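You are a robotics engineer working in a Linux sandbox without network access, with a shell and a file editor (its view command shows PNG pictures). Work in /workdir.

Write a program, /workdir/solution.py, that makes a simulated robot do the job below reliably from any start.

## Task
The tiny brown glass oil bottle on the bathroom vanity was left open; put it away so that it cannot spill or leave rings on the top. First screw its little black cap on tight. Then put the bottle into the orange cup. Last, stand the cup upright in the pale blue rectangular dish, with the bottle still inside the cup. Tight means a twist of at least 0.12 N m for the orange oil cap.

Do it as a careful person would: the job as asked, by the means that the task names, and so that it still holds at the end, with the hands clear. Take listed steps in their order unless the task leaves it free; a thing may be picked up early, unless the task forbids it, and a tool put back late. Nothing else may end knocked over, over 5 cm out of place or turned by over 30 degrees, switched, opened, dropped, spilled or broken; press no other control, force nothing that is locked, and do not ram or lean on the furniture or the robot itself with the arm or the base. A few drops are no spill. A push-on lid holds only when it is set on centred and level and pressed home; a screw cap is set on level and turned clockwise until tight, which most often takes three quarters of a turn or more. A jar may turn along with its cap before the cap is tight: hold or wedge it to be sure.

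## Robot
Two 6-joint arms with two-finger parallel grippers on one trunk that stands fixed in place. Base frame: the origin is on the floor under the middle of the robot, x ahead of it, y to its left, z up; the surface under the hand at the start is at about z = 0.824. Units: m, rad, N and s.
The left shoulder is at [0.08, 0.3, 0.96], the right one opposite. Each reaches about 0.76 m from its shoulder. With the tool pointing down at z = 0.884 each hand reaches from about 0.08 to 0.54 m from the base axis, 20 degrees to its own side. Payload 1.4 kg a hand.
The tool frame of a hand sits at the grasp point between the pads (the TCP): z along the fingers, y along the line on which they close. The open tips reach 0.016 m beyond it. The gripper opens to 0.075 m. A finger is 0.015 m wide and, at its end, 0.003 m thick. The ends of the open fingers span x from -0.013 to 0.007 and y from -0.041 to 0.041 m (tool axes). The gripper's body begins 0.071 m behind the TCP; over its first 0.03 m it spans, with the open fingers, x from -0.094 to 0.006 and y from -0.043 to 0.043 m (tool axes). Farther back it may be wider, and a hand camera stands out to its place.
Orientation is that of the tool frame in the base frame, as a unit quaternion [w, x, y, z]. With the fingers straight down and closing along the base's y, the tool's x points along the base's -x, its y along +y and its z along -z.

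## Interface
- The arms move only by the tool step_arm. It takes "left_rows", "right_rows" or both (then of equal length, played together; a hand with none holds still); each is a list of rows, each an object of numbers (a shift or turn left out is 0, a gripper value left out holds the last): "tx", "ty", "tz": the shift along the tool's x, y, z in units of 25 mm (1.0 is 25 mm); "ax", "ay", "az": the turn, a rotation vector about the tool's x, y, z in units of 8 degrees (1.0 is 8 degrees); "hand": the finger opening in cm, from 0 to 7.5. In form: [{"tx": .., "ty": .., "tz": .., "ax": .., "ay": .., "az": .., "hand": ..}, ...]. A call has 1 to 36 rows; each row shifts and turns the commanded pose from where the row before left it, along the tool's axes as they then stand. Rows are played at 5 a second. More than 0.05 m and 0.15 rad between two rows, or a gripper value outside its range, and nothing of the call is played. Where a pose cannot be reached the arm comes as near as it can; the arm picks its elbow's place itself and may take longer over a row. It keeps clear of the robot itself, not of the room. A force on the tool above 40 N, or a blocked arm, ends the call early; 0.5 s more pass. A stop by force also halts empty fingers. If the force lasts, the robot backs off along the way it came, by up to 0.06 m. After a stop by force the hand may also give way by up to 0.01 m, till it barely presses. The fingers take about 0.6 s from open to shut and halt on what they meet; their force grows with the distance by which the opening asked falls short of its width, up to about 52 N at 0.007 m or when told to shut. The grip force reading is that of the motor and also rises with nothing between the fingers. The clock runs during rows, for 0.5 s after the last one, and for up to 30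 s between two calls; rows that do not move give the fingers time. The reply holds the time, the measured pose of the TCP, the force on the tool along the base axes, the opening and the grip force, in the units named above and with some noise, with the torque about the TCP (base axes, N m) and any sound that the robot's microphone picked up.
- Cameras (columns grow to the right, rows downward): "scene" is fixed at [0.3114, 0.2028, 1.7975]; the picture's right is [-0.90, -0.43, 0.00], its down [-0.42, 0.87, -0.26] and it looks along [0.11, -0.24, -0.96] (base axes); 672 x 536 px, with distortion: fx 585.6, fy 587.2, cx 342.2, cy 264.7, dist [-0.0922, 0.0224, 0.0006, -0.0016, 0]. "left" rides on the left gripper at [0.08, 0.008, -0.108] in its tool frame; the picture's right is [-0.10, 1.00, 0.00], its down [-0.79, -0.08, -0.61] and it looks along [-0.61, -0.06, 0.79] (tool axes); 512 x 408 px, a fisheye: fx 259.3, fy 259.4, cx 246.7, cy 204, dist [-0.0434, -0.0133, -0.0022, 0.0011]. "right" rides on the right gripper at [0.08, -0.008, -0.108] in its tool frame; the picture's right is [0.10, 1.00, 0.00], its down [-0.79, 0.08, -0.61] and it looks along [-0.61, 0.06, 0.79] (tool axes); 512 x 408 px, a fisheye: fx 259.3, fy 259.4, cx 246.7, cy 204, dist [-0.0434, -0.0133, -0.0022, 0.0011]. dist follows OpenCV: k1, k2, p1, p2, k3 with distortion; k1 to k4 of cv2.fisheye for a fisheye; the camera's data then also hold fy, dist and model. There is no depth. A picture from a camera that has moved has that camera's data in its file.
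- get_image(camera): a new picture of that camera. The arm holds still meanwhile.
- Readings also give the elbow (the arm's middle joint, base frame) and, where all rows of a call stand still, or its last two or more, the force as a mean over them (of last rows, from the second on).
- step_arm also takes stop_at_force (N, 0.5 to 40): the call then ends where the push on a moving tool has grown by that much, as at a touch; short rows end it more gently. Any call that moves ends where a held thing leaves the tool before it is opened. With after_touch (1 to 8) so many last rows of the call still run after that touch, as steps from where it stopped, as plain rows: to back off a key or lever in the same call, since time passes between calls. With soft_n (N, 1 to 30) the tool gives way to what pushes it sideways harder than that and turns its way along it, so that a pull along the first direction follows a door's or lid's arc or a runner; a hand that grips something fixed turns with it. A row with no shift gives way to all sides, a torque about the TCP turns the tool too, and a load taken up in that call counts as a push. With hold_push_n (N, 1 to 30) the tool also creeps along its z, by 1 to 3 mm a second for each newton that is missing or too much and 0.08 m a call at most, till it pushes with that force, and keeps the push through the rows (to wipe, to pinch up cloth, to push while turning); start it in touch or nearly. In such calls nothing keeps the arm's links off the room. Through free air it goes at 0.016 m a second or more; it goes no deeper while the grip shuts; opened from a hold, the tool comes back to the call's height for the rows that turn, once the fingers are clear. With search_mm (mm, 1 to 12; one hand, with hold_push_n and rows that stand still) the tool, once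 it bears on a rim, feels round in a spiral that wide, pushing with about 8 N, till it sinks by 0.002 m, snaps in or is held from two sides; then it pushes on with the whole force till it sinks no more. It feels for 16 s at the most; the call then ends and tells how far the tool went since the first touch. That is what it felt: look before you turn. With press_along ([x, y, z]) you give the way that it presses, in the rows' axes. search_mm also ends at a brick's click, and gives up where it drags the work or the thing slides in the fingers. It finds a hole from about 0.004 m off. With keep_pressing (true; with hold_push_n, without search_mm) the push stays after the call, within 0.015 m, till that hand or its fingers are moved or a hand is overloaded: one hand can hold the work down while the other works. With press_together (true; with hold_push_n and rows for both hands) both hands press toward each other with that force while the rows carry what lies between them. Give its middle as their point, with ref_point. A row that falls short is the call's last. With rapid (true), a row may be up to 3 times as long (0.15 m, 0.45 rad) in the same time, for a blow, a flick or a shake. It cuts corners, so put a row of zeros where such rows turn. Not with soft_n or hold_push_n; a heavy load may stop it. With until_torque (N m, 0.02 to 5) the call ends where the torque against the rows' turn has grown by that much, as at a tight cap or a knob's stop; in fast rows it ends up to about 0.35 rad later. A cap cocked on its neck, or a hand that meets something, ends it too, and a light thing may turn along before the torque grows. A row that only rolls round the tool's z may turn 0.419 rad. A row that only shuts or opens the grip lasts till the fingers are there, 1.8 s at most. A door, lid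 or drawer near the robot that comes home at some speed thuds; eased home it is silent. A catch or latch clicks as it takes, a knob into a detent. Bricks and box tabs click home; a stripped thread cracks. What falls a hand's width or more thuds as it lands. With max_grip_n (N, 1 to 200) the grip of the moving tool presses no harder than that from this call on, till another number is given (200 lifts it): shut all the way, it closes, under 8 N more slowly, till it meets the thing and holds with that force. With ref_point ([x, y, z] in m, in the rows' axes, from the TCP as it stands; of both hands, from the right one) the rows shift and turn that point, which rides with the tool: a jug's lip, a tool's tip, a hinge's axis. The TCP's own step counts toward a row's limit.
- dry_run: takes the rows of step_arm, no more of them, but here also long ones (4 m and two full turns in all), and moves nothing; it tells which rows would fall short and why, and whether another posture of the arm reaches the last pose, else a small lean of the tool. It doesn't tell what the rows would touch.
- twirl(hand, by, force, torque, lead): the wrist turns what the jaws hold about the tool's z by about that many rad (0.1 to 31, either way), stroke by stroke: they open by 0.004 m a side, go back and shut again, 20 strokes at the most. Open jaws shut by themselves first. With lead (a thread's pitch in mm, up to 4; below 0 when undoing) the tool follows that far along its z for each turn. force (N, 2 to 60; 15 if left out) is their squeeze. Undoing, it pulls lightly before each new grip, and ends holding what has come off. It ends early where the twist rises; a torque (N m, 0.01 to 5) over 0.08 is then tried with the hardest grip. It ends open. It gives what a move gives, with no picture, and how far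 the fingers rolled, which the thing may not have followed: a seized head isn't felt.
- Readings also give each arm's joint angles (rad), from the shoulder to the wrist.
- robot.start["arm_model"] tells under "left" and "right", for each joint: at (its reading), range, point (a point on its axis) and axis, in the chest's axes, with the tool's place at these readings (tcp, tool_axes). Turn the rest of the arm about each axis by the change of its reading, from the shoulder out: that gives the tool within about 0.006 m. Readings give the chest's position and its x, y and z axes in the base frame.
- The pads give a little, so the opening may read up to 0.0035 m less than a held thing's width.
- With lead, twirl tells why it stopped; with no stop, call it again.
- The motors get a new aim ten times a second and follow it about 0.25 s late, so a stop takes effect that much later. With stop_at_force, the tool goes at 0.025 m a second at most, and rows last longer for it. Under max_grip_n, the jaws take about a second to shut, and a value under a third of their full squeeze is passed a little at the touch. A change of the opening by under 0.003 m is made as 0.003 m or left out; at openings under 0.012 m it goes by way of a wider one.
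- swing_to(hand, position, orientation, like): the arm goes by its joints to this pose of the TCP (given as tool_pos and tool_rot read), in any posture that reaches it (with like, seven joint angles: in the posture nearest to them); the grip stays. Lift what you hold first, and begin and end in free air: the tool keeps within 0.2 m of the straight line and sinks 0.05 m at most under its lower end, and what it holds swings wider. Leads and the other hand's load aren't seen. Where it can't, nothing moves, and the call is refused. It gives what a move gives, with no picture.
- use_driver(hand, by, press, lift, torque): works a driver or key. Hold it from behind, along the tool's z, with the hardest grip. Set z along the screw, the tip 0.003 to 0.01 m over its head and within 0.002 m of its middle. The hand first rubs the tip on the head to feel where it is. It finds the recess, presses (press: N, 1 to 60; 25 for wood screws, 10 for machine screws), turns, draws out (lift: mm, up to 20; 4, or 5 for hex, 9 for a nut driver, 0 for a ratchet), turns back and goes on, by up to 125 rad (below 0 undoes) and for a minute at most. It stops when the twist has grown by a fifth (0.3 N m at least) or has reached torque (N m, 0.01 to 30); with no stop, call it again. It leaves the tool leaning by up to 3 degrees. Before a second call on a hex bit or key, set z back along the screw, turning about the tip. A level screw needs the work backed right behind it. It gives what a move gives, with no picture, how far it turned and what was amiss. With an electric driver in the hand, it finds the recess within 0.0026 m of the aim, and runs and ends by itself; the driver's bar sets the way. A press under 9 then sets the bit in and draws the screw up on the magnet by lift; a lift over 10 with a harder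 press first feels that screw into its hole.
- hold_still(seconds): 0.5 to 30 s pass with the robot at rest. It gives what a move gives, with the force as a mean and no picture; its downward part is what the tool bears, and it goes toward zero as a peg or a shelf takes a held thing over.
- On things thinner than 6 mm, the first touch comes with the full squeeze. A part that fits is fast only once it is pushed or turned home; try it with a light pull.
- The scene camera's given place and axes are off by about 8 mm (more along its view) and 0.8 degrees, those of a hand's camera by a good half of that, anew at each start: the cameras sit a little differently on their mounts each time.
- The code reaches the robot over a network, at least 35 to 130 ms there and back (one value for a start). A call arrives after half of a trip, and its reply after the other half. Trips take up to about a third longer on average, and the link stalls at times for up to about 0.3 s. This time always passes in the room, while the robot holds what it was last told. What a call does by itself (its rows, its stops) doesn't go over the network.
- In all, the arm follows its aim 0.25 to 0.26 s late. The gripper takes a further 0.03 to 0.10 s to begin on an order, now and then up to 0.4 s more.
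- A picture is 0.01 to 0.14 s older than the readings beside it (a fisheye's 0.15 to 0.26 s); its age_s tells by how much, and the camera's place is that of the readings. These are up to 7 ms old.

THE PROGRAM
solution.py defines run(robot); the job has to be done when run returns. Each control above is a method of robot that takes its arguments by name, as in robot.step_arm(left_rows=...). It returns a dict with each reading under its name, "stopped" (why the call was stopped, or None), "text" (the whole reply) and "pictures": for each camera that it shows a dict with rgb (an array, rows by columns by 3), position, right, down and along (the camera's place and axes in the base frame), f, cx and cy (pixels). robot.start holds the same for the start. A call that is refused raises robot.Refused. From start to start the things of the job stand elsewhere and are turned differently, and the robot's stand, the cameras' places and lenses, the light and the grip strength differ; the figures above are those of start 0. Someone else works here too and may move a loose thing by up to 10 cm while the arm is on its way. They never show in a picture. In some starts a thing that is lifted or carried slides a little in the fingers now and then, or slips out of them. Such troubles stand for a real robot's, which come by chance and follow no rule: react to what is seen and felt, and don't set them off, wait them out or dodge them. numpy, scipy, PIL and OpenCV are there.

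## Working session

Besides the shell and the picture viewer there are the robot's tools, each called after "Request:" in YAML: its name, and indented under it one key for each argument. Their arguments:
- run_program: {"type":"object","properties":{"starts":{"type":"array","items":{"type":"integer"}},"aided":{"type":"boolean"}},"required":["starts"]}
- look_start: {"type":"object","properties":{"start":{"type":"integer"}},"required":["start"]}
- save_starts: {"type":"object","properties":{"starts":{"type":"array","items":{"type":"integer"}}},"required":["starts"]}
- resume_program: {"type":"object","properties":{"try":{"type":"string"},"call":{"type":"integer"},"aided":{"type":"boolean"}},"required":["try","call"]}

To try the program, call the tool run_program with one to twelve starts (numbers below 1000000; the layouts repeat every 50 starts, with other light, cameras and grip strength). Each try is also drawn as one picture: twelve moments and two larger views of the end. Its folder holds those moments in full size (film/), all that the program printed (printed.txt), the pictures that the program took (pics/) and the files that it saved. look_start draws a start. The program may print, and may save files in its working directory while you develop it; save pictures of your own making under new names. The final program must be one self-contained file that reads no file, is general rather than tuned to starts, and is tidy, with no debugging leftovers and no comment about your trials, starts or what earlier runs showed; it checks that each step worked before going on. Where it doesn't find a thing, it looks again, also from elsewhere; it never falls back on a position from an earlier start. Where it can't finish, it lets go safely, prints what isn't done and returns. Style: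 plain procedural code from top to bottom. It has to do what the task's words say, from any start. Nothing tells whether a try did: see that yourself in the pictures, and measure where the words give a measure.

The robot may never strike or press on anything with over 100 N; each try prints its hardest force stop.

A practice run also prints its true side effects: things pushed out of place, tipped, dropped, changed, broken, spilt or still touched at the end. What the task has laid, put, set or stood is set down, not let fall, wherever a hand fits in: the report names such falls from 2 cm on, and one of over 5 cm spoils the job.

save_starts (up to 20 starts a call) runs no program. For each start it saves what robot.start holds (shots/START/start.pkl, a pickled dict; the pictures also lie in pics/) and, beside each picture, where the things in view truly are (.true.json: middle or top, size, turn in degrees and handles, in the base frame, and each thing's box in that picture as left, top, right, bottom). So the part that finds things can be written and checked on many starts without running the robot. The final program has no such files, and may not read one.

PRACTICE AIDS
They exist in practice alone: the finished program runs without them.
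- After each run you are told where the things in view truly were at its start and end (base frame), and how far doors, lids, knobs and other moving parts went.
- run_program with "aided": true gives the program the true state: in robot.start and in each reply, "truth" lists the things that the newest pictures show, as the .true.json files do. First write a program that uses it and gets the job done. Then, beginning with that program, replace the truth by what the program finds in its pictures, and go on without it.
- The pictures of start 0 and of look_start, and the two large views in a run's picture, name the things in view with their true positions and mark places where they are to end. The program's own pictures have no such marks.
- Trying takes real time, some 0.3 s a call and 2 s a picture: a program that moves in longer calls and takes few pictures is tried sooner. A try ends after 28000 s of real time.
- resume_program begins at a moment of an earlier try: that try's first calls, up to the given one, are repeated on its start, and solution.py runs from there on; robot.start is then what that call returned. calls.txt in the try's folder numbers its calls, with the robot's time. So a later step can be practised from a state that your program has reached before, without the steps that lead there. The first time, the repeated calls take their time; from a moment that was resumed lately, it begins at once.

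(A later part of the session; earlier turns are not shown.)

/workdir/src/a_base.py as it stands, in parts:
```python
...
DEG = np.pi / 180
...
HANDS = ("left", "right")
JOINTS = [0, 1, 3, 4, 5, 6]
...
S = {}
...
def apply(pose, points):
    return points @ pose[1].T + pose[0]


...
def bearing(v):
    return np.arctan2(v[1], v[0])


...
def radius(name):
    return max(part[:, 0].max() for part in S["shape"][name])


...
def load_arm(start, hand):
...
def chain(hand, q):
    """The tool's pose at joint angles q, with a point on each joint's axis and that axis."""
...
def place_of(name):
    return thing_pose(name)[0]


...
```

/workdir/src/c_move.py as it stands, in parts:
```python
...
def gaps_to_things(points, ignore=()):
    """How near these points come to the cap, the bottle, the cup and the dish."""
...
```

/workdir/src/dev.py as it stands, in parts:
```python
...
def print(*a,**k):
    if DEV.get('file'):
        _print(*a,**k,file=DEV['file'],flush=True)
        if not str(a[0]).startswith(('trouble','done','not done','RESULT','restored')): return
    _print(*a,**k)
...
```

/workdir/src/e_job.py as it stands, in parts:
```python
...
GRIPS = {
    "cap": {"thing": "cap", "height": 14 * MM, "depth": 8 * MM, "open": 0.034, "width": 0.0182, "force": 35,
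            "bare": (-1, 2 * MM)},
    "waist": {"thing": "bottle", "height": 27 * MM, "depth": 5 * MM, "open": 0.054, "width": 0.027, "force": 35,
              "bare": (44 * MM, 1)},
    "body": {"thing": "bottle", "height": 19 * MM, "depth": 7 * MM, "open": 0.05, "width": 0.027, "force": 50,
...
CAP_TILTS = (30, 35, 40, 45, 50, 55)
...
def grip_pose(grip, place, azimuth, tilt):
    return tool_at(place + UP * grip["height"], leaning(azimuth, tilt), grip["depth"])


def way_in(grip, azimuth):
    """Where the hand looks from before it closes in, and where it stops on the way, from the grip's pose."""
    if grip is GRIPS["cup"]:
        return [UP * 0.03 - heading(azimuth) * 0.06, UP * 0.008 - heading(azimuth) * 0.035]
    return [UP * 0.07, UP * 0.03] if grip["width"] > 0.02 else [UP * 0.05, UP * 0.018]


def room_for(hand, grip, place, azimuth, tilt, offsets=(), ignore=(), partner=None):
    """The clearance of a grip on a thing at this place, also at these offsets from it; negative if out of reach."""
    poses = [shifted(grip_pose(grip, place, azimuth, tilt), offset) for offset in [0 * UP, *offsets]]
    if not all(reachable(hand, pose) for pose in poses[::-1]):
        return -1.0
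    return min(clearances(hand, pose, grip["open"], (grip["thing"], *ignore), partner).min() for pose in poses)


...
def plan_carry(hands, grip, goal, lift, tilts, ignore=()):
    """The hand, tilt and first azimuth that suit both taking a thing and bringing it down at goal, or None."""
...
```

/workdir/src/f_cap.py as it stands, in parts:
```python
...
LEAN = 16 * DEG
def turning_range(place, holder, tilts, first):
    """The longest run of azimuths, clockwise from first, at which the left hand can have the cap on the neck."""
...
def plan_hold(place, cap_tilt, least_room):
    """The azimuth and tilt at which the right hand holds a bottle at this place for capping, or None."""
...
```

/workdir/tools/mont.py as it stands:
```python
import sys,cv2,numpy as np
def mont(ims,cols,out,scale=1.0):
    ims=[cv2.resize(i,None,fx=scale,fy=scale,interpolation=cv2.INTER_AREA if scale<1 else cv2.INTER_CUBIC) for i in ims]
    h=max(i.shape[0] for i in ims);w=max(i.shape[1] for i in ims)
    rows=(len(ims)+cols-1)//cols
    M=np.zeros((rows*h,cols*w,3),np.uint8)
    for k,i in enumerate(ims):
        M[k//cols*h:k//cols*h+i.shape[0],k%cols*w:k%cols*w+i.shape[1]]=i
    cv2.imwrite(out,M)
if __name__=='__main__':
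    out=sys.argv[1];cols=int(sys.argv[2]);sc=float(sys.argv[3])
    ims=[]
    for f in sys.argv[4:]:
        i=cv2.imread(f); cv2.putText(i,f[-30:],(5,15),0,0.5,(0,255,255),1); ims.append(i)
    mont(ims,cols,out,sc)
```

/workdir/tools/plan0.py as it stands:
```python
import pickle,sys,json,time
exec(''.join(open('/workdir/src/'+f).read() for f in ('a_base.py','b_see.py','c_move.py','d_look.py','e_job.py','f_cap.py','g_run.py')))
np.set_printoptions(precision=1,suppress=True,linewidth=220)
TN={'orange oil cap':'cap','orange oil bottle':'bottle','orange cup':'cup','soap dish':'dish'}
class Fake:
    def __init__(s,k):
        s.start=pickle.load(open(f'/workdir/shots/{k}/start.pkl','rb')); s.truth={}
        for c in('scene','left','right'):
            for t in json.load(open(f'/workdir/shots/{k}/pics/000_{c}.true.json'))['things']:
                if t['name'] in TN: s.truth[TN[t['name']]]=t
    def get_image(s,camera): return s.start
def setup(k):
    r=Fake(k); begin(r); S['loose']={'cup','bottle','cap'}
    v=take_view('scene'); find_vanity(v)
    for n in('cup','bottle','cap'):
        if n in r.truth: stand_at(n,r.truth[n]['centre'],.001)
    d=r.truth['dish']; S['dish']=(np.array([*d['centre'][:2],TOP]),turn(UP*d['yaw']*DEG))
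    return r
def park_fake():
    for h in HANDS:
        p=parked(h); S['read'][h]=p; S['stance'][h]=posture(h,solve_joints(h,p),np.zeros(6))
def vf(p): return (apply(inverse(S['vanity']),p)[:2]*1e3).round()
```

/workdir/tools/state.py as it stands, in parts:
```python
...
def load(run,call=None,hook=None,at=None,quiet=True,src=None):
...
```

View /workdir/runs/022_start79/film.png

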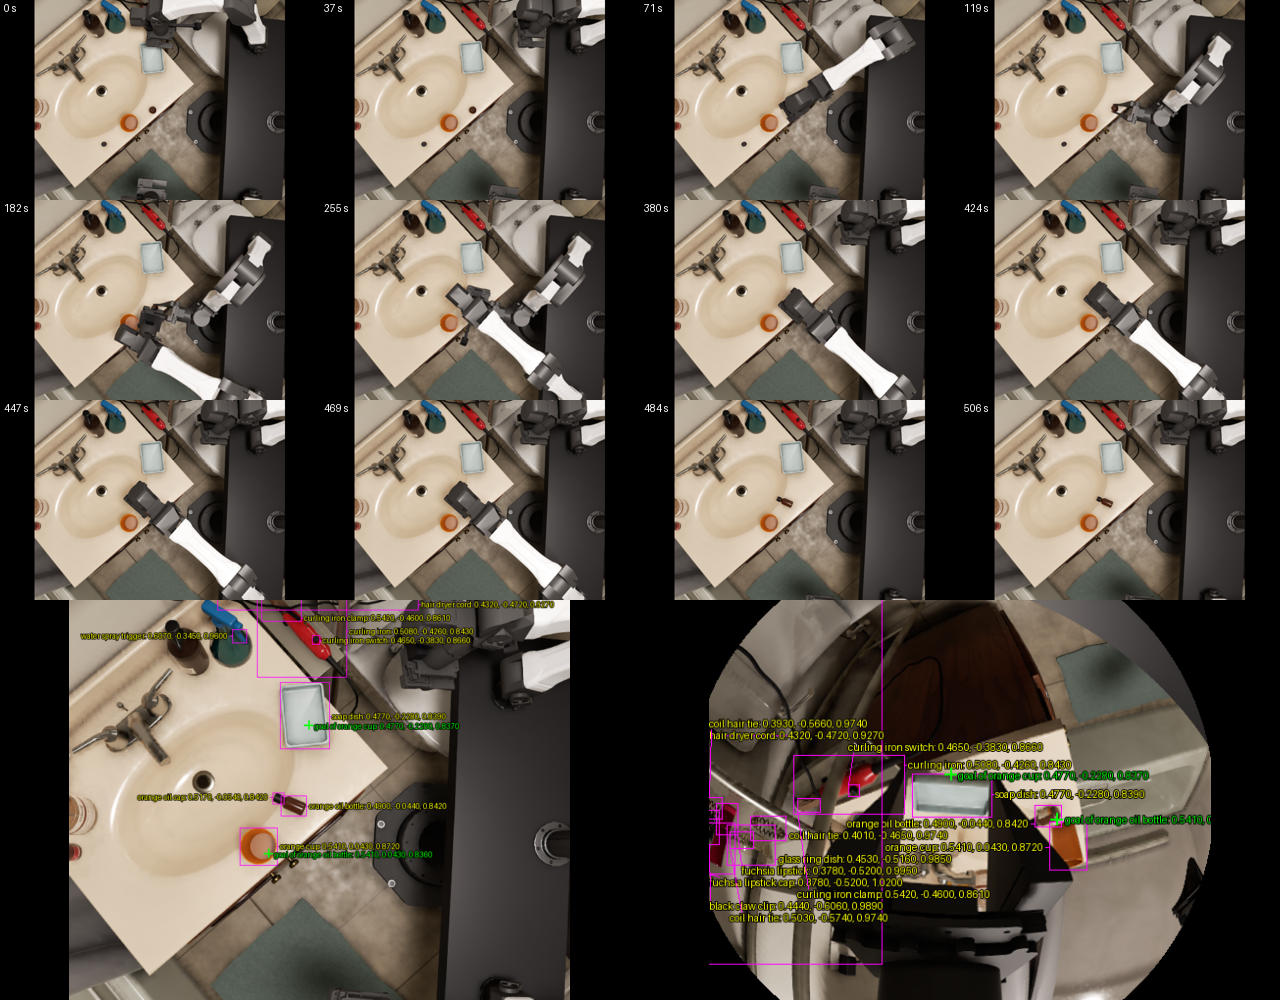

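```bash
cd /workdir; python3 - <<'E'
import pickle,numpy as np
log=pickle.load(open('runs/022_start79/log.pkl','rb'))
for i in range(186,197):
    n,k,r=log[i]
    T={t['name'][-6:]:(t['centre'],t['tilt']) for t in r.get('truth',[]) if 'oil' in t['name']}
    if n=='step_arm':
        rows=k.get('left_rows') or k.get('right_rows')
        print(i,len(rows),r['time'],r['left_tool_pos'],r['left_width'],r['left_finger_force'],r['left_wrist_force'],T)
    else: print(i,n)
print(log[194][2]['text'])
E
grep -n -B12 -A4 "out of reach" runs/022_start69/dev.txt | cut -c1-200 | head -40; grep -E "^> (grasp|hold|shift|move|carry)|trouble|turning|  T " runs/022_start71/dev.txt | cut -c1-170 | head -60
```

```text
186 get_image
187 3 394.1 [0.4474, -0.0223, 0.9004] 0.0179 41.6 [1.2, -0.9, 0.6] {'bottle': ([0.45, -0.025, 0.859], 1), 'il cap': ([0.451, -0.025, 0.887], 1)}
188 2 395.1 [0.444, -0.0199, 0.9021] 0.0179 41.5 [-1.2, 1.9, -2.9] {'bottle': ([0.446, -0.022, 0.86], 1), 'il cap': ([0.447, -0.022, 0.888], 1)}
189 1 395.9 [0.444, -0.0199, 0.9022] 0.0179 41.9 [-1.5, 1.2, -1.6] {'bottle': ([0.446, -0.022, 0.86], 1), 'il cap': ([0.447, -0.022, 0.888], 1)}
190 get_image
191 4 397.7 [0.4704, -0.003, 0.9077] 0.0179 41.2 [-1.4, -0.9, 0.3] {'bottle': ([0.473, -0.007, 0.866], 1), 'il cap': ([0.473, -0.006, 0.895], 1)}
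192 1 398.5 [0.4704, -0.003, 0.9078] 0.0179 41.4 [1.0, -0.7, 0.0] {'bottle': ([0.473, -0.007, 0.866], 1), 'il cap': ([0.473, -0.006, 0.895], 1)}
193 get_image
194 11 401.4 [0.4708, -0.0028, 0.9579] 0.0 40.2 [0.1, 0.0, 0.9] {'bottle': ([0.49, -0.044, 0.842], 90), 'il cap': ([0.517, -0.054, 0.842], 90)}
195 1 402.2 [0.4708, -0.0028, 0.958] 0.0 40.3 [-0.2, -0.7, -0.5] {'bottle': ([0.49, -0.044, 0.842], 90), 'il cap': ([0.517, -0.054, 0.842], 90)}
196 14 405.7 [0.3361, 0.2942, 0.9911] 0.0 40.2 [0.8, -1.9, -0.4] {'bottle': ([0.49, -0.044, 0.842], 90), 'il cap': ([0.517, -0.054, 0.842], 90)}
time: 401.4
left_tool_pos: [0.4708, -0.0028, 0.9579]
left_tool_rot: [0.294, 0.283, 0.907, -0.1]
left_wrist_force: [0.1, 0.0, 0.9]
left_ft_torque: [0.01, 0.0, 0.03]
left_width: 0.0
left_finger_force: 40.2
left_joint angles: [0.634, 0.522, 0.0, 1.333, 0.654, 1.573, 0.028]
left_elbow: [0.182, 0.21, 1.1891]
right_tool_pos: [0.2584, -0.2847, 0.9902]
right_tool_rot: [0.229, -0.118, 0.966, 0.004]
right_wrist_force: [-1.0, 1.3, -0.2]
right_ft_torque: [-0.04, 0.0, -0.03]
right_width: 0.0502
right_finger_force: 0.1
right_joint angles: [0.094, -0.552, 0.0, 2.203, 1.028, 1.553, -0.143]
right_elbow: [-0.0581, -0.311, 1.1851]
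left joints allow a turn about the tool's z of: [2.094, -2.094]
chest position: [-0.0002, -0.0, 0.96]
chest axes: [[1.0, 0.0, 0.0], [0.0, 1.0, 0.0], [0.0, 0.0, 1.0]]
stopped in row 7 (left hand): the held thing left the tool; the commanded pose is now the measured one
10- pic5 right fingers:1.00/1.00 cup:0.99/0.68 bottle:0.72/1.00 | cap[ 18.3 -21.1  -0. ]t0/0 bottle[ 11.7 -11.3   0.5]t0/0 cup[ 16.9 -18.2  -0.5]t0/0 1.8s
11- pic6 right fingers:1.00/1.00 cup:0.98/1.00 bottle:0.91/1.00 | cap[ 16.8 -24.8  -0. ]t0/0 bottle[  8.6 -12.6   0.5]t0/0 cup[ 14.9 -21.3  -0.5]t0/0 0.2s
12- pic7 right fingers:0.99/0.88 cup:0.97/0.73 bottle:0.76/1.00 | cap[ 16.7 -24.2  -0. ]t0/0 bottle[  8.4 -11.9   0.5]t0/0 cup[ 14.8 -20.8  -0.5]t0/0 0.2s
13-> put_cap_on [] call 26 t=38
14-> locate ['cup', 'bottle', 'cap'] call 26 t=38
15- pic8 scene cup:0.97/1.00 bottle:0.87/1.00 cap:1.00/1.00 | cap[ 16.8 -24.   -0. ]t0/0 bottle[  8.5 -11.8   0.5]t0/0 cup[ 14.8 -20.6  -0.5]t0/0 0.2s
16-> hold_bottle [0.96] call 27 t=38
17-> grasp ['right', 'body', -0.118, 1.536] call 27 t=38
18- pic9 right fingers:0.72/1.00 cup:1.00/1.00 bottle:0.62/1.00 | cap[ 16.2 -25.6  -0. ]t0/0 bottle[  7.4 -12.9   0.4]t0/0 cup[ 14.  -22.   -0.4]t0/0 0.2s
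19- pic10 scene cup:0.96/1.00 bottle:1.00/0.55 cap:1.00/1.00 | cap[ 16.4 -25.5  -0.1]t0/0 bottle[  7.5 -12.9   0.4]t0/0 cup[ 14.1 -21.9  -0.4]t0/0 0.2s
20- pic11 right fingers:0.81/1.00 cup:0.99/0.63 bottle:0.41/0.85 | cap[ 16.3 -25.2  -0.1]t0/0 bottle[  7.5 -12.5   0.4]t0/0 cup[ 14.1 -21.6  -0.4]t0/0 0.3s
21- pic12 right fingers:0.62/1.00 cup:1.00/0.50 bottle:0.64/0.79 | cap[ 16.3 -25.3  -0.1]t0/0 bottle[  7.4 -12.7   0.5]t0/0 cup[ 14.1 -21.7  -0.5]t0/0 0.3s
22:   !! 40 step_arm ["right hand out of reach, approached as far as the arm can: row 2 (row 2: the arm would meet the robot's body; short by 0.003 m and 0.0 rad)"]
23:trouble: the right hand was stopped (out of reach)
24-> let_go ['left'] call 40 t=57
25-> let_go ['right'] call 40 t=57
26-> let_go ['left'] call 43 t=64
27-> let_go ['right'] call 43 t=64
> hold_bottle [0.698] call 27 t=35
> shift_thing ['waist', [0.448, -0.034, 0.829], (40, 30, 50, 20)] call 27 t=35
> grasp ['right', 'waist', 0.541, 0.698] call 27 t=35
  T  65.4 cap[643, 134, 837]y-45t0 bottle[447, -64, 859]y-122t0 cup[530, 48, 872]y150t0
> carry ['right', [0.448, -0.034, 0.829], 0.012] call 43 t=65
  T  80.9 cap[643, 134, 837]y-45t0 bottle[454, -27, 859]y-119t3 cup[530, 48, 872]y150t0
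  T  85.0 cap[643, 134, 837]y-45t0 bottle[453, -28, 858]y-119t0 cup[530, 48, 872]y150t0
trouble: the bottle cannot be held where it stands
> hold_bottle [0.698] call 59 t=89
> shift_thing ['waist', [0.448, -0.034, 0.829], (40, 30, 50, 20)] call 59 t=89
> grasp ['right', 'waist', 0.601, 0.698] call 59 t=89
  T  124.3 cap[643, 134, 837]y-45t0 bottle[453, -28, 859]y-119t0 cup[530, 48, 872]y150t0
> carry ['right', [0.448, -0.034, 0.829], 0.012] call 76 t=124
  T  139.1 cap[643, 134, 837]y-45t0 bottle[453, -29, 859]y-119t2 cup[530, 48, 872]y150t0
  T  143.2 cap[643, 134, 837]y-45t0 bottle[452, -29, 858]y-119t0 cup[530, 48, 872]y150t0
trouble: the bottle cannot be held where it stands
> hold_bottle [0.698] call 92 t=148
> shift_thing ['waist', [0.448, -0.034, 0.829], (40, 30, 50, 20)] call 92 t=148
> grasp ['right', 'waist', 0.6, 0.698] call 92 t=148
  T  178.8 cap[643, 134, 837]y-45t0 bottle[452, -29, 859]y-119t0 cup[530, 48, 872]y150t0
> carry ['right', [0.448, -0.034, 0.829], 0.012] call 108 t=179
  T  193.9 cap[643, 134, 837]y-45t0 bottle[458, -25, 859]y-121t2 cup[530, 48, 872]y150t0
  T  198.0 cap[643, 134, 837]y-45t0 bottle[459, -25, 858]y-121t0 cup[530, 48, 872]y150t0
> grasp ['right', 'body', -0.196, 1.536] call 123 t=202
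  T  227.7 cap[643, 134, 837]y-45t0 bottle[459, -24, 859]y-121t0 cup[530, 48, 872]y150t0
trouble: there is no room to turn the cap
  T  233.9 cap[643, 134, 837]y-45t0 bottle[459, -24, 858]y-121t0 cup[530, 48, 872]y150t0
> hold_bottle [0.698] call 147 t=240
> grasp ['right', 'body', -0.196, 1.536] call 147 t=240
  T  258.8 cap[643, 134, 837]y-45t0 bottle[459, -24, 859]y-122t0 cup[530, 48, 872]y150t0
trouble: there is no room to turn the cap
  T  265.0 cap[643, 134, 837]y-45t0 bottle[459, -24, 858]y-122t0 cup[530, 48, 872]y150t0
> hold_bottle [0.698] call 169 t=271
> grasp ['right', 'body', -0.196, 1.536] call 169 t=271
  T  293.8 cap[643, 134, 837]y-45t0 bottle[459, -24, 859]y-122t0 cup[530, 48, 872]y150t0
trouble: there is no room to turn the cap
  T  299.9 cap[643, 134, 837]y-45t0 bottle[459, -24, 858]y-122t0 cup[530, 48, 872]y150t0
> hold_bottle [0.698] call 192 t=306
> grasp ['right', 'body', -0.196, 1.536] call 192 t=306
  T  327.9 cap[643, 134, 837]y-45t0 bottle[459, -25, 859]y-122t0 cup[530, 48, 872]y150t0
   turning {'setting': [-101.0, -109.0], 'lean': 16.0, 'tilt': 20.0, 'stroke': [-56.0, -64.0, -71.0, -79.0, -86.0]}
> grasp ['left', 'cap', -0.297, 0.698] call 208 t=329
  T  352.9 cap[643, 134, 837]y-45t0 bottle[459, -25, 859]y-122t0 cup[530, 48, 872]y150t0
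  T  617.1 cap[458, -30, 887]y-128t0 bottle[458, -30, 858]y-124t0 cup[530, 48, 872]y150t0
> grasp ['left', 'top', -0.717, 0.524] call 332 t=620
  T  646.9 cap[458, -30, 887]y-128t0 bottle[458, -30, 859]y-124t0 cup[530, 48, 872]y150t0
> carry ['left', [0.522, 0.039, 0.829], 0.1, ['cup']] call 348 t=647
  T  678.0 cap[534, 46, 891]y-117t1 bottle[534, 47, 863]y-113t1 cup[530, 48, 872]y150t0
  T  681.3 cap[534, 47, 891]y-117t0 bottle[534, 47, 862]y-113t0 cup[530, 48, 872]y150t0
> grasp ['right', 'cup', 0.633, 0.785] call 370 t=684
  T  709.0 cap[534, 47, 891]y-117t0 bottle[534, 47, 863]y-113t0 cup[530, 48, 872]y150t0
> carry ['right', [0.429, -0.072, 0.829], 0.012] call 385 t=709
> carry ['right', [0.466, -0.273, 0.836], 0.036] call 392 t=715
  T  734.7 cap[484, -262, 896]y-149t0 bottle[484, -262, 868]y-145t0 cup[482, -259, 877]y118t0
  T  738.6 cap[484, -262, 896]y-149t0 bottle[484, -262, 867]y-145t0 cup[482, -259, 877]y118t0
```

```bash
cd /workdir; cat > /tmp/map.py <<'E'
exec(open('/workdir/tools/plan0.py').read())
for k in map(int,sys.argv[1:]):
    setup(k); park_fake(); t=time.time()
    tilt=plan_carry(["left"], GRIPS["cap"], None, 0.11, CAP_TILTS)
    tilt=tilt[1] if tilt else 40*DEG
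    print(k,'bottle',vf(place_of('bottle')),'cup',vf(place_of('cup')),'tilt',round(tilt/DEG))
    for d in (.02,.028,.036,.045):
        row=''
        for y in np.arange(.08,.36,.01):
            p=apply(S['vanity'],np.array([d,y,0]))
            if gaps_to_things(p[None],['bottle']).min()-radius('bottle')<.012: row+='c'; continue
            row+='#' if plan_hold(p,tilt,.012) else '+' if plan_hold(p,tilt,.007) else '.'
        print('  ',d,row)
    print(time.time()-t)
E
timeout 550 python3 /tmp/map.py 21 29 14 26
```

```text
21 bottle [ 42. 177.] cup [ 23. 315.] tilt 40
   0.02 ........#..#####..cccccccccc
   0.028 .............#....cccccccccc
   0.036 ..................cccccccccc
   0.045 ...................ccccccccc
75.22789311408997
29 bottle [ 32. 210.] cup [ 53. 307.] tilt 40
   0.02 ...###############cccccccccc
   0.028 ...#############+.cccccccccc
   0.036 ....############..cccccccccc
   0.045 ..........#.#....ccccccccccc
74.30097341537476
14 bottle [ 76. 126.] cup [ 29. 244.] tilt 45
   0.02 #########..cccccccccccc.....
   0.028 #..#####...cccccccccccc.....
   0.036 .....####..cccccccccccc.....
   0.045 .....#.##..cccccccccccc.....
42.43452334403992
26 bottle [ 36. 197.] cup [ 24. 273.] tilt 55
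   0.02 ###########...cccccccccccc..
   0.028 ##########....cccccccccccc..
   0.036 ########+.....cccccccccccc..
   0.045 ..#++.........ccccccccccc...
38.12993669509888
```

```bash
cd /workdir; cat > /tmp/map2.py <<'E'
exec(open('/workdir/tools/plan0.py').read())
setup(21); park_fake(); body=GRIPS['body']; ct=40*DEG
for d,y in ((.02,.18),(.02,.21),(.03,.18),(.03,.21),(.04,.21),(.03,.14),(.03,.245)):
    p=apply(S['vanity'],np.array([d,y,0])); print(d,y,p*1e3)
    for az in bearing(S["vanity"][1][:, 0]) + np.arange(10, 76, 5) * DEG:
        rooms=[room_for("right", body, p, az, t*DEG, way_in(body, az)) for t in (88,85,80)]
        if max(rooms)>.004:
            h=(grip_pose(body,p,az,88*DEG),.027)
            print('    az %.0f'%(az/DEG),np.array(rooms)*1e3,'set',[len(turning_range(p,h,[ct,ct+l],-90)) for l in(LEAN,-LEAN)],'stroke',[len(turning_range(p,h,[t*DEG],-45)) for t in(20,25,30,40)])
E
timeout 550 python3 /tmp/map2.py
```

```text
0.02 0.18 [433.4 -46.8 829. ]
    az -34 [-1000.  -1000.     16.9] set [0, 0] stroke [3, 2, 1, 0]
    az -29 [-1000.     14.     16.6] set [0, 0] stroke [3, 3, 2, 1]
    az -24 [12.5 14.  16.6] set [0, 0] stroke [4, 4, 2, 1]
    az -19 [12.5 14.  16.6] set [1, 0] stroke [5, 4, 3, 2]
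    az -14 [12.5 14.  16.6] set [1, 1] stroke [5, 5, 4, 3]
    az -9 [-1000.     14.     16.6] set [2, 1] stroke [6, 6, 4, 3]
    az -4 [-1000.     14.     16.6] set [3, 2] stroke [7, 6, 5, 4]
    az 1 [-1000.     14.     16.6] set [3, 3] stroke [7, 7, 6, 5]
    az 6 [-1000.  -1000.     16.6] set [4, 3] stroke [8, 8, 6, 5]
    az 11 [-1000.  -1000.     16.6] set [5, 4] stroke [9, 8, 7, 6]
    az 16 [-1000.  -1000.     16.6] set [5, 5] stroke [9, 9, 8, 7]
    az 21 [-1000.  -1000.     11.7] set [6, 5] stroke [9, 9, 8, 7]
0.02 0.21 [454.4 -25.3 829. ]
    az -34 [-1000.  -1000.     16.9] set [0, 0] stroke [2, 2, 0, 0]
    az -29 [-1000.     14.     16.6] set [0, 0] stroke [3, 2, 1, 1]
    az -24 [12.5 14.  16.6] set [0, 0] stroke [3, 3, 2, 1]
    az -19 [12.5 14.  16.6] set [1, 0] stroke [4, 4, 2, 2]
    az -14 [12.5 14.  16.6] set [2, 0] stroke [5, 4, 3, 3]
    az -9 [12.5 14.  16.6] set [2, 1] stroke [5, 5, 4, 3]
    az -4 [12.5 14.  16.6] set [3, 1] stroke [6, 6, 4, 4]
    az 1 [-1000.     14.     16.6] set [4, 2] stroke [7, 6, 5, 5]
    az 6 [-1000.     14.     16.6] set [4, 3] stroke [7, 7, 6, 5]
    az 11 [-1000.     14.     16.6] set [5, 3] stroke [8, 8, 6, 6]
    az 16 [-1000.  -1000.     16.6] set [6, 4] stroke [9, 8, 7, 7]
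    az 21 [-1000.  -1000.     11.7] set [6, 5] stroke [9, 9, 8, 7]
0.03 0.18 [440.6 -53.8 829. ]
    az -34 [-1000.  -1000.     16.6] set [0, 0] stroke [1, 1, 0, 0]
    az -29 [-1000.     14.     16.6] set [0, 0] stroke [1, 2, 1, 0]
    az -24 [12.5 14.  16.6] set [0, 0] stroke [2, 3, 2, 1]
    az -19 [12.5 14.  16.6] set [0, 0] stroke [3, 3, 2, 1]
    az -14 [12.5 14.  16.6] set [1, 0] stroke [3, 4, 3, 2]
    az -9 [-1000.     14.     16.6] set [1, 0] stroke [4, 5, 4, 3]
    az -4 [-1000.     14.     16.6] set [2, 1] stroke [5, 5, 4, 3]
    az 1 [-1000.     14.     16.6] set [3, 2] stroke [5, 6, 5, 4]
    az 6 [-1000.  -1000.     16.6] set [3, 2] stroke [6, 7, 6, 5]
    az 11 [-1000.  -1000.     16.6] set [4, 3] stroke [7, 7, 6, 5]
    az 16 [-1000.  -1000.     12.1] set [5, 4] stroke [7, 8, 7, 6]
0.03 0.21 [461.5 -32.3 829. ]
    az -34 [-1000.  -1000.     16.6] set [0, 0] stroke [0, 1, 0, 0]
    az -29 [12.5 14.  16.6] set [0, 0] stroke [0, 1, 0, 0]
    az -24 [12.5 14.  16.6] set [0, 0] stroke [1, 2, 1, 1]
    az -19 [12.5 14.  16.6] set [0, 0] stroke [2, 3, 2, 2]
    az -14 [12.5 14.  16.6] set [1, 0] stroke [2, 3, 2, 2]
    az -9 [12.5 14.  16.6] set [2, 0] stroke [3, 4, 3, 3]
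    az -4 [12.5 14.  16.6] set [2, 0] stroke [4, 5, 4, 4]
    az 1 [-1000.     14.     16.6] set [3, 1] stroke [4, 5, 4, 4]
    az 6 [-1000.     14.     16.6] set [4, 2] stroke [5, 6, 5, 5]
    az 11 [-1000.     14.     16.6] set [4, 2] stroke [6, 7, 6, 6]
    az 16 [-1000.  -1000.     12.1] set [5, 3] stroke [6, 7, 6, 6]
0.04 0.21 [468.7 -39.3 829. ]
    az -34 [-1000.  -1000.     16.6] set [0, 0] stroke [0, 1, 0, 0]
    az -29 [12.5 14.  16.6] set [0, 0] stroke [0, 1, 0, 0]
    az -24 [12.5 14.  16.6] set [0, 0] stroke [0, 1, 0, 1]
    az -19 [12.5 14.  16.6] set [0, 0] stroke [0, 1, 1, 1]
    az -14 [12.5 14.  16.6] set [0, 0] stroke [0, 2, 2, 2]
    az -9 [12.5 14.  16.6] set [1, 0] stroke [0, 3, 2, 3]
    az -4 [12.5 14.  16.6] set [2, 0] stroke [0, 3, 3, 3]
    az 1 [-1000.     14.     16.6] set [2, 0] stroke [0, 4, 4, 4]
    az 6 [-1000.     14.     16.6] set [3, 0] stroke [0, 5, 4, 5]
    az 11 [-1000.      9.4    12.1] set [4, 1] stroke [0, 5, 5, 5]
0.03 0.14 [412.7 -82.5 829. ]
    az -34 [-1000.  -1000.     16.6] set [0, 0] stroke [1, 2, 1, 0]
    az -29 [-1000.     14.     16.6] set [0, 0] stroke [2, 2, 2, 1]
    az -24 [12.5 14.  16.6] set [0, 0] stroke [2, 3, 2, 1]
    az -19 [12.5 14.  16.6] set [1, 0] stroke [3, 4, 3, 2]
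    az -14 [-1000.     14.     16.6] set [1, 0] stroke [4, 4, 4, 3]
    az -9 [-1000.     14.     16.6] set [2, 1] stroke [4, 5, 4, 3]
    az -4 [-1000.  -1000.     16.6] set [3, 1] stroke [5, 6, 5, 4]
    az 1 [-1000.  -1000.     16.6] set [3, 2] stroke [6, 6, 6, 5]
    az 6 [-1000.  -1000.     16.6] set [4, 3] stroke [6, 7, 6, 5]
    az 11 [-1000.  -1000.     16.6] set [5, 3] stroke [7, 8, 7, 6]
0.03 0.245 [486.   -7.3 829. ]
    az -34 [-1000.  -1000.      8.2] set [0, 0] stroke [0, 1, 0, 0]
    az -29 [8.9 8.8 8.5] set [0, 0] stroke [0, 1, 0, 0]
    az -24 [8.5 8.4 8.4] set [0, 0] stroke [0, 1, 0, 0]
    az -19 [8.5 8.4 8.3] set [0, 0] stroke [0, 2, 1, 0]
    az -14 [8.9 8.8 8.6] set [0, 0] stroke [1, 2, 1, 0]
    az -9 [9.7 9.5 9.2] set [0, 0] stroke [1, 3, 0, 0]
    az -4 [10.7 10.5 10.2] set [0, 0] stroke [2, 4, 1, 0]
    az 1 [12.1 11.9 11.5] set [0, 0] stroke [3, 4, 1, 0]
    az 6 [12.5 13.5 13.1] set [0, 0] stroke [3, 5, 0, 0]
    az 11 [12.5 14.  14.9] set [0, 0] stroke [4, 6, 1, 0]
    az 16 [-1000.      9.7    12.1] set [0, 0] stroke [5, 6, 1, 0]
```

```bash
cd /workdir; cat > /tmp/w.py <<'E'
exec(open('/workdir/tools/plan0.py').read())
import glob
np.set_printoptions(precision=3)
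for d in sorted(glob.glob('/workdir/runs/02[12]*')):
    log=pickle.load(open(d+'/log.pkl','rb')); st=log[0][2]; S.clear(); S['arm']={h:load_arm(st,h) for h in HANDS}
    best=(9,)
    for i,(n,k,r) in enumerate(log):
        if n=='step_arm':
            h='left' if 'left_rows' in k else 'right'
            q=np.array(r[h+'_joint angles'])[JOINTS]; P=chain(h,q)[1]
            if 'body' in r['text']: print('   BODY',i,h,P[3],P[2],q)
            if P[3][2]<1.02: best=min(best,(P[3][0],i,h,P[3].tolist(),len(k[h+'_rows'])))
    print(d[-11:],best[1:3],np.array(best[3]),best[4])
E
python3 /tmp/w.py; sed -n 28,40p runs/022_start69/dev.txt | cut -c1-150
```

```text
/021_start1 (58, 'right') [ 0.174 -0.055  0.912] 3
> put_cap_on [] call 43 t=64
> locate ['cup', 'bottle', 'cap'] call 43 t=64
 pic13 scene cup:0.96/1.00 bottle:0.85/1.00 cap:1.00/1.00 | cap[ 16.5 -25.3  -0.1]t0/0 bottle[  7.4 -12.7   0.5]t0/0 cup[ 14.1 -21.7  -0.4]t0/0 0.2s
> hold_bottle [0.96] call 44 t=64
> grasp ['right', 'body', -0.118, 1.536] call 44 t=64
 pic14 right fingers:0.73/1.00 cup:0.99/1.00 bottle:0.64/1.00 | cap[ 16.3 -25.4  -0.1]t0/0 bottle[  7.4 -12.9   0.5]t0/0 cup[ 14.  -21.9  -0.4]t0/0 0.
 pic15 scene cup:0.96/1.00 bottle:1.00/0.68 cap:1.00/1.00 | cap[ 16.5 -25.4  -0.1]t0/0 bottle[  7.4 -12.9   0.5]t0/0 cup[ 14.1 -21.8  -0.4]t0/0 0.2s
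 pic16 right fingers:0.79/1.00 cup:0.99/0.63 bottle:0.41/0.85 | cap[ 16.5 -25.3  -0.1]t0/0 bottle[  7.5 -12.8   0.5]t0/0 cup[ 14.1 -21.7  -0.4]t0/0 0.
 pic17 right fingers:0.63/1.00 cup:1.00/0.50 bottle:0.66/0.79 | cap[ 16.4 -25.4  -0.1]t0/0 bottle[  7.4 -12.9   0.5]t0/0 cup[ 14.  -21.9  -0.5]t0/0 0.
    right p [386.49  -6.37 850.32] lag [ 0.11 -1.51 -1.75 -0.04 -0.11 -0.16] F [-1.2, 0.2, 1.9] T [-0.11, 0.05, -0.03] w 0.0263 47.3
  T  88.1 cap[643, 205, 837]y-45t0 bottle[386, 6, 859]y-107t0 cup[566, 153, 872]y83t0
 pic18 right fingers:0.55/0.70 cup:1.00/0.50 bottle:0.93/1.00 | cap[ 16.4 -25.5  -0.1]t0/0 bottle[  7.5 -13.2  -0.3]t0/0 cup[ 14.  -21.9  -0.5]t0/0 0.
   turning {'setting': [-97.0, -104.0, -112.0, -119.0], 'lean': -16.0, 'tilt': 20.0, 'stroke': [-52.0, -59.0, -67.0, -74.0, -82.0, -89.0, -97.0, -104.Traceback (most recent call last):
  File "/tmp/w.py", line 13, in <module>
    print(d[-11:],best[1:3],np.array(best[3]),best[4])
                                     ~~~~^^^
IndexError: tuple index out of range
```

```bash
cd /workdir; sed -i 's/    print(d\[-11:\]/    if len(best)>1: print(d[-11:]/' /tmp/w.py; python3 /tmp/w.py
```

```text
/021_start1 (58, 'right') [ 0.174 -0.055  0.912] 3
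021_start11 (21, 'right') [ 0.256 -0.032  0.968] 18
021_start13 (30, 'right') [ 0.221 -0.048  0.901] 14
021_start14 (78, 'right') [ 0.235 -0.072  0.91 ] 6
/021_start2 (52, 'right') [ 0.263 -0.012  0.903] 14
/021_start4 (54, 'right') [ 0.297 -0.042  0.906] 14
/021_start5 (172, 'right') [ 0.193 -0.053  0.91 ] 6
/021_start6 (149, 'right') [ 0.235 -0.048  0.935] 4
/021_start7 (51, 'right') [ 0.188 -0.05   0.913] 7
/021_start8 (50, 'right') [ 0.206 -0.045  0.938] 4
/021_start9 (27, 'right') [ 0.272 -0.006  0.905] 6
022_start10 (39, 'right') [ 0.233 -0.04   0.908] 7
/022_start6 (66, 'right') [ 0.232 -0.054  0.935] 4
022_start65 (28, 'right') [ 0.203 -0.058  0.971] 14
022_start66 (38, 'right') [ 0.213 -0.035  0.911] 6
022_start67 (36, 'right') [ 0.243 -0.042  0.905] 6
022_start68 (157, 'right') [ 0.239 -0.044  0.902] 3
   BODY 40 right [ 0.178 -0.048  0.904] [ 0.148 -0.112  1.146] [ 1.134  0.789  2.307 -1.459  2.798  0.152]
022_start69 (53, 'right') [ 0.176 -0.049  0.934] 14
022_start70 (66, 'right') [ 0.234 -0.046  0.906] 14
022_start71 (153, 'right') [ 0.231 -0.058  0.939] 5
022_start73 (61, 'right') [ 0.222 -0.056  0.938] 4
022_start79 (66, 'right') [ 0.22  -0.049  0.915] 6
/022_start9 (32, 'right') [ 0.271 -0.006  0.906] 7
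```

```bash
cd /workdir; cat tools/state.py; ls exp; sed -n 1,62p src/b_see.py; tail -30 runs/020_start2/solution.py 2>/dev/null | head -5; ls runs/022_start79 | head -8
```

```text
"""load(run, call): replays a run with its own program up to the given call; gives the program's globals. hook(g,i) is called before each call."""
import pickle,sys,os,io,contextlib
sys.path.insert(0,'/workdir/tools')
from replay import Replay
class Stop(BaseException): pass
def load(run,call=None,hook=None,at=None,quiet=True,src=None):
    src=src or open(f'/workdir/runs/{run}/solution.py').read()
    os.makedirs('/tmp/rp',exist_ok=True); os.chdir('/tmp/rp'); g={}; exec(src,g); g['DEV']['save']=False
    if quiet: g['print']=lambda *a,**k:None
    r=Replay(run); g['R']=r
    class W:
        Refused=Replay.Refused; start=r.start
        def __getattr__(s,name):
            def f(**k):
                if hook: hook(g,r.i+1,name,k)
                if call is not None and r.i>=call: raise Stop
                return getattr(r,name)(**k)
            return f
    if at:
        f0=g[at[0]]; n=[0]
        def stop(*a,**k):
            n[0]+=1
            if n[0]==at[1]: g['ARGS']=a; raise Stop
            return f0(*a,**k)
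        g[at[0]]=stop
    try: g['_run'](g['_Rec'](W()))
    except (Stop,SystemExit): pass
    except Exception as e: print('ended',repr(e))
    if at: g[at[0]]=f0
    return g
def dump(g,path):
    S=dict(g['S']); S.pop('robot'); S['rays']={}
    S['grip']={h:[n for n in g['GRIPS'] if g['GRIPS'][n] is v][0] for h,v in S['grip'].items()}
    pickle.dump((S,g.get('ARGS'),g['R'].i),open(path,'wb')); print(path,'call',g['R'].i)
016_start12.pkl
017_start0.pkl
017_start2.pkl
017_start5.pkl
e1.py
e2.py
lib.py
resume.py
x0.py
x1.py
x2.py
x3.py
x4.py
x5.py
x6.py
x7.py
x8.py
# ---------------------------------------------------------------- cameras

def stated_pose(picture):
    axes = np.array([picture["right"], picture["down"], picture["along"]]).T
    return np.array(picture["position"]), Rotation.from_matrix(axes).as_matrix()


def camera_pose(view, x=None):
    name = view["camera"]
    v = value(("camera", name), x)
    pose = compose(tool_pose(name, x), S["mount"][name]) if name in HANDS else stated_pose(view)
    return compose(pose, (v[:3], turn(v[3:])))


def bend(angle, k):
    a2 = angle * angle
    return angle * (1 + a2 * (k[0] + a2 * (k[1] + a2 * (k[2] + a2 * k[3]))))


def project(view, camera, points):
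    """Pixels of points given in the frame in which the camera has this pose."""
    v, k = (points - camera[0]) @ camera[1], view["dist"]
    if view["model"] == "fisheye":
        r = np.hypot(v[..., 0], v[..., 1]) + 1e-12
        scale = bend(np.minimum(np.arctan2(r, v[..., 2]), 1.7), k) / r
        u, w = v[..., 0] * scale, v[..., 1] * scale
    else:
        depth = np.maximum(v[..., 2], 0.02)
        a, b = v[..., 0] / depth, v[..., 1] / depth
        r2 = np.minimum(a * a + b * b, 1.5)
        scale = 1 + r2 * (k[0] + r2 * (k[1] + r2 * k[4]))
        u = a * scale + 2 * k[2] * a * b + k[3] * (r2 + 2 * a * a)
        w = b * scale + k[2] * (r2 + 2 * b * b) + 2 * k[3] * a * b
    return np.stack([view["f"] * u + view["cx"], view["fy"] * w + view["cy"]], -1)


def fisheye_rays(view):
    """The line of sight of each pixel, in the camera's axes."""
    if view["camera"] not in S["rays"]:
        rows, columns = np.indices(view["lit"].shape)
        u, w = (columns - view["cx"]) / view["f"], (rows - view["cy"]) / view["fy"]
        r, angles = np.hypot(u, w) + 1e-9, np.linspace(0, 1.5, 100)
        angle = np.interp(r, bend(angles, view["dist"]), angles)
        S["rays"][view["camera"]] = np.stack([u / r * np.sin(angle), w / r * np.sin(angle), np.cos(angle)], -1)
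    return S["rays"][view["camera"]]


def take_view(camera):
    """A new picture, with its colours set against those of the vanity's top."""
    view = dict(S["robot"].get_image(camera=camera)["pictures"][camera], camera=camera)
    if camera in HANDS:
        S["read"][camera] = compose(stated_pose(view), inverse(S["mount"][camera]))
    view["raw"] = np.asarray(view["rgb"], np.float32)
    view["lit"] = cv2.erode((cv2.blur(view["raw"].max(2), (5, 5)) > 4).astype(np.uint8), np.ones((7, 7), np.uint8),
                            borderType=cv2.BORDER_CONSTANT, borderValue=0) > 0
    if camera not in S["white"]:
        S["white"][camera] = top_colour(view)
    view["colour"] = cv2.GaussianBlur(view["raw"], (0, 0), 0.6) / S["white"][camera]
    return view


def top_colour(view):
    def g(*a,**k):
        show=[(np.round(x,3).tolist() if isinstance(x,(np.ndarray,float)) else [n for n in GRIPS if GRIPS[n] is x][0] if isinstance(x,dict) else x) for x in a]
        print(f"> {name} {show} call {len(DEV['log'])-1} t={S['now']['time']:.0f}")
        o=f(*a,**k)
        if after: after(o,*a)
calls.txt
dev.txt
film
film.png
log.pkl
o001.jpg
o002.jpg
o003.jpg
```

```bash
cd /workdir; cat exp/resume.py; sed -n 72,150p src/b_see.py; python3 tools/mont.py view/m.png 2 0.6 runs/022_start79/o035.jpg runs/022_start79/o036.jpg
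```

```text
def restore(robot):
    import glob,pickle
    best=None
    for f in glob.glob('/workdir/exp/*.pkl'):
        s,args,call=pickle.load(open(f,'rb'))
        d=sum(np.abs(np.array(s['now'][h+'_joint angles'])-robot.start[h+'_joint angles']).sum() for h in HANDS)
        if best is None or d<best[0]: best=d,f,s,args
    print('restored',best[:2]); S.clear(); S.update(best[2]); S['robot']=robot; S['grip']={h:GRIPS[n] for h,n in S['grip'].items()}
    take_reply(robot.start); return best[3]
    at = [pixels[..., 1], pixels[..., 0]]
    if image.ndim == 2:
        return map_coordinates(image, at, order=0)
    return np.stack([map_coordinates(image[..., c], at, order=1, mode="nearest") for c in range(3)], -1)


def ramp(v, low, high):
    return np.clip((v - low) / (high - low), 0, 1)


def likeness(name, colour):
    """How much a colour looks like that of this thing, from 0 to 1."""
    logs = np.log(colour + 10)
    red, yellow, level = logs[..., 0] - logs[..., 1], logs[..., 1] - logs[..., 2], colour.max(-1)
    if name == "cup":
        return ramp(red, 0.15, 0.3) * ramp(yellow, 0.2, 0.4) * ramp(level, 35, 65)
    if name == "dish":
        return ramp(-red, 0.03, 0.08) * ramp(-red - yellow, 0.08, 0.16) * ramp(level, 30, 60)
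    if name == "bottle":
        return ramp(-level, -150, -110) * ramp(red, -0.1, 0.05)
    return ramp(-level, -180, -140) * ramp(-red, -0.35, -0.15)


def contrast(name, inside, outside):
    """How much these colours on either side of an edge look like the outline of this thing."""
    darker = np.log(outside.max(-1) + 10) - np.log(inside.max(-1) + 10)
    if name == "cup":
        shaded = ramp(np.log((inside[..., 0] + 10) / (inside[..., 1] + 10)), 0.1, 0.25) * ramp(darker, 0.5, 0.9)
        return np.maximum(likeness(name, inside), shaded) * (1 - likeness(name, outside))
    return likeness(name, inside) * ramp(darker, 0.15, 0.5)


# ---------------------------------------------------------------- outlines

def part_outline(corners, eye, step):
    """Points round the outline of a convex part seen from eye, and the way it runs at each."""
    forward = unit(corners.mean(0) - eye)
    across = unit(np.cross(forward, np.eye(3)[np.argmin(np.abs(forward))]))
    v = (corners - eye) @ np.array([across, np.cross(forward, across), forward]).T
    flat = v[:, :2] / np.maximum(v[:, 2:], 0.05 * np.linalg.norm(v, axis=1, keepdims=True))
    order = cv2.convexHull((flat * 1000).astype(np.float32), clockwise=False, returnPoints=False)[:, 0]
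    order = np.r_[order, order[0]]
    lengths = np.arccos(np.clip((unit(v[order[1:]]) * unit(v[order[:-1]])).sum(1), -1, 1)) + 1e-9
    run = np.r_[0, np.cumsum(lengths)]
    at = np.linspace(0, run[-1], int(np.clip(run[-1] / step, 16, 240)), endpoint=False)
    points = np.stack([np.interp(at, run, corners[order, i]) for i in range(3)], 1)
    return points, unit(np.roll(points, -1, 0) - np.roll(points, 1, 0))


def pixels_and_normals(view, camera, points, ways):
    pixels = project(view, camera, points)
    run = unit(project(view, camera, points + ways * 1e-4) - pixels)
    return pixels, np.stack([run[..., 1], -run[..., 0]], -1)


def shape_outline(view, camera, parts):
    """The outline of a shape in its own frame, in which the camera has this pose."""
    outlines = [part_outline(part, camera[0], 1.5 / view["f"]) for part in parts]
    if len(parts) > 1:
        polygons = [project(view, camera, points).astype(np.float32) for points, _ in outlines]
        for i, (points, ways) in enumerate(outlines):
            free = [all(cv2.pointPolygonTest(other, (float(u), float(v)), True) < -0.5
                        for j, other in enumerate(polygons) if j != i) for u, v in polygons[i]]
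            outlines[i] = points[free], ways[free]
    return np.vstack([o[0] for o in outlines]), np.vstack([o[1] for o in outlines])


def finger_outline(hand):
    points, ways = [], []
    for side in (-1, 1):
        edge = (FINGER_EDGE + [0, opening(hand) / 2, 0]) * [1, side, 1]
        for a, b, n in zip(edge, edge[1:], (8, 10, 3, 2, 14, 14)):
            points += [a + (b - a) * (i + 0.5) / n for i in range(n)]
            ways += [unit(b - a) * side] * n
    return np.array(points), np.array(ways)


def outline_of(view, name, camera, most=1000):
    """Points on the outline, the way it runs there and how far each can be trusted."""
```

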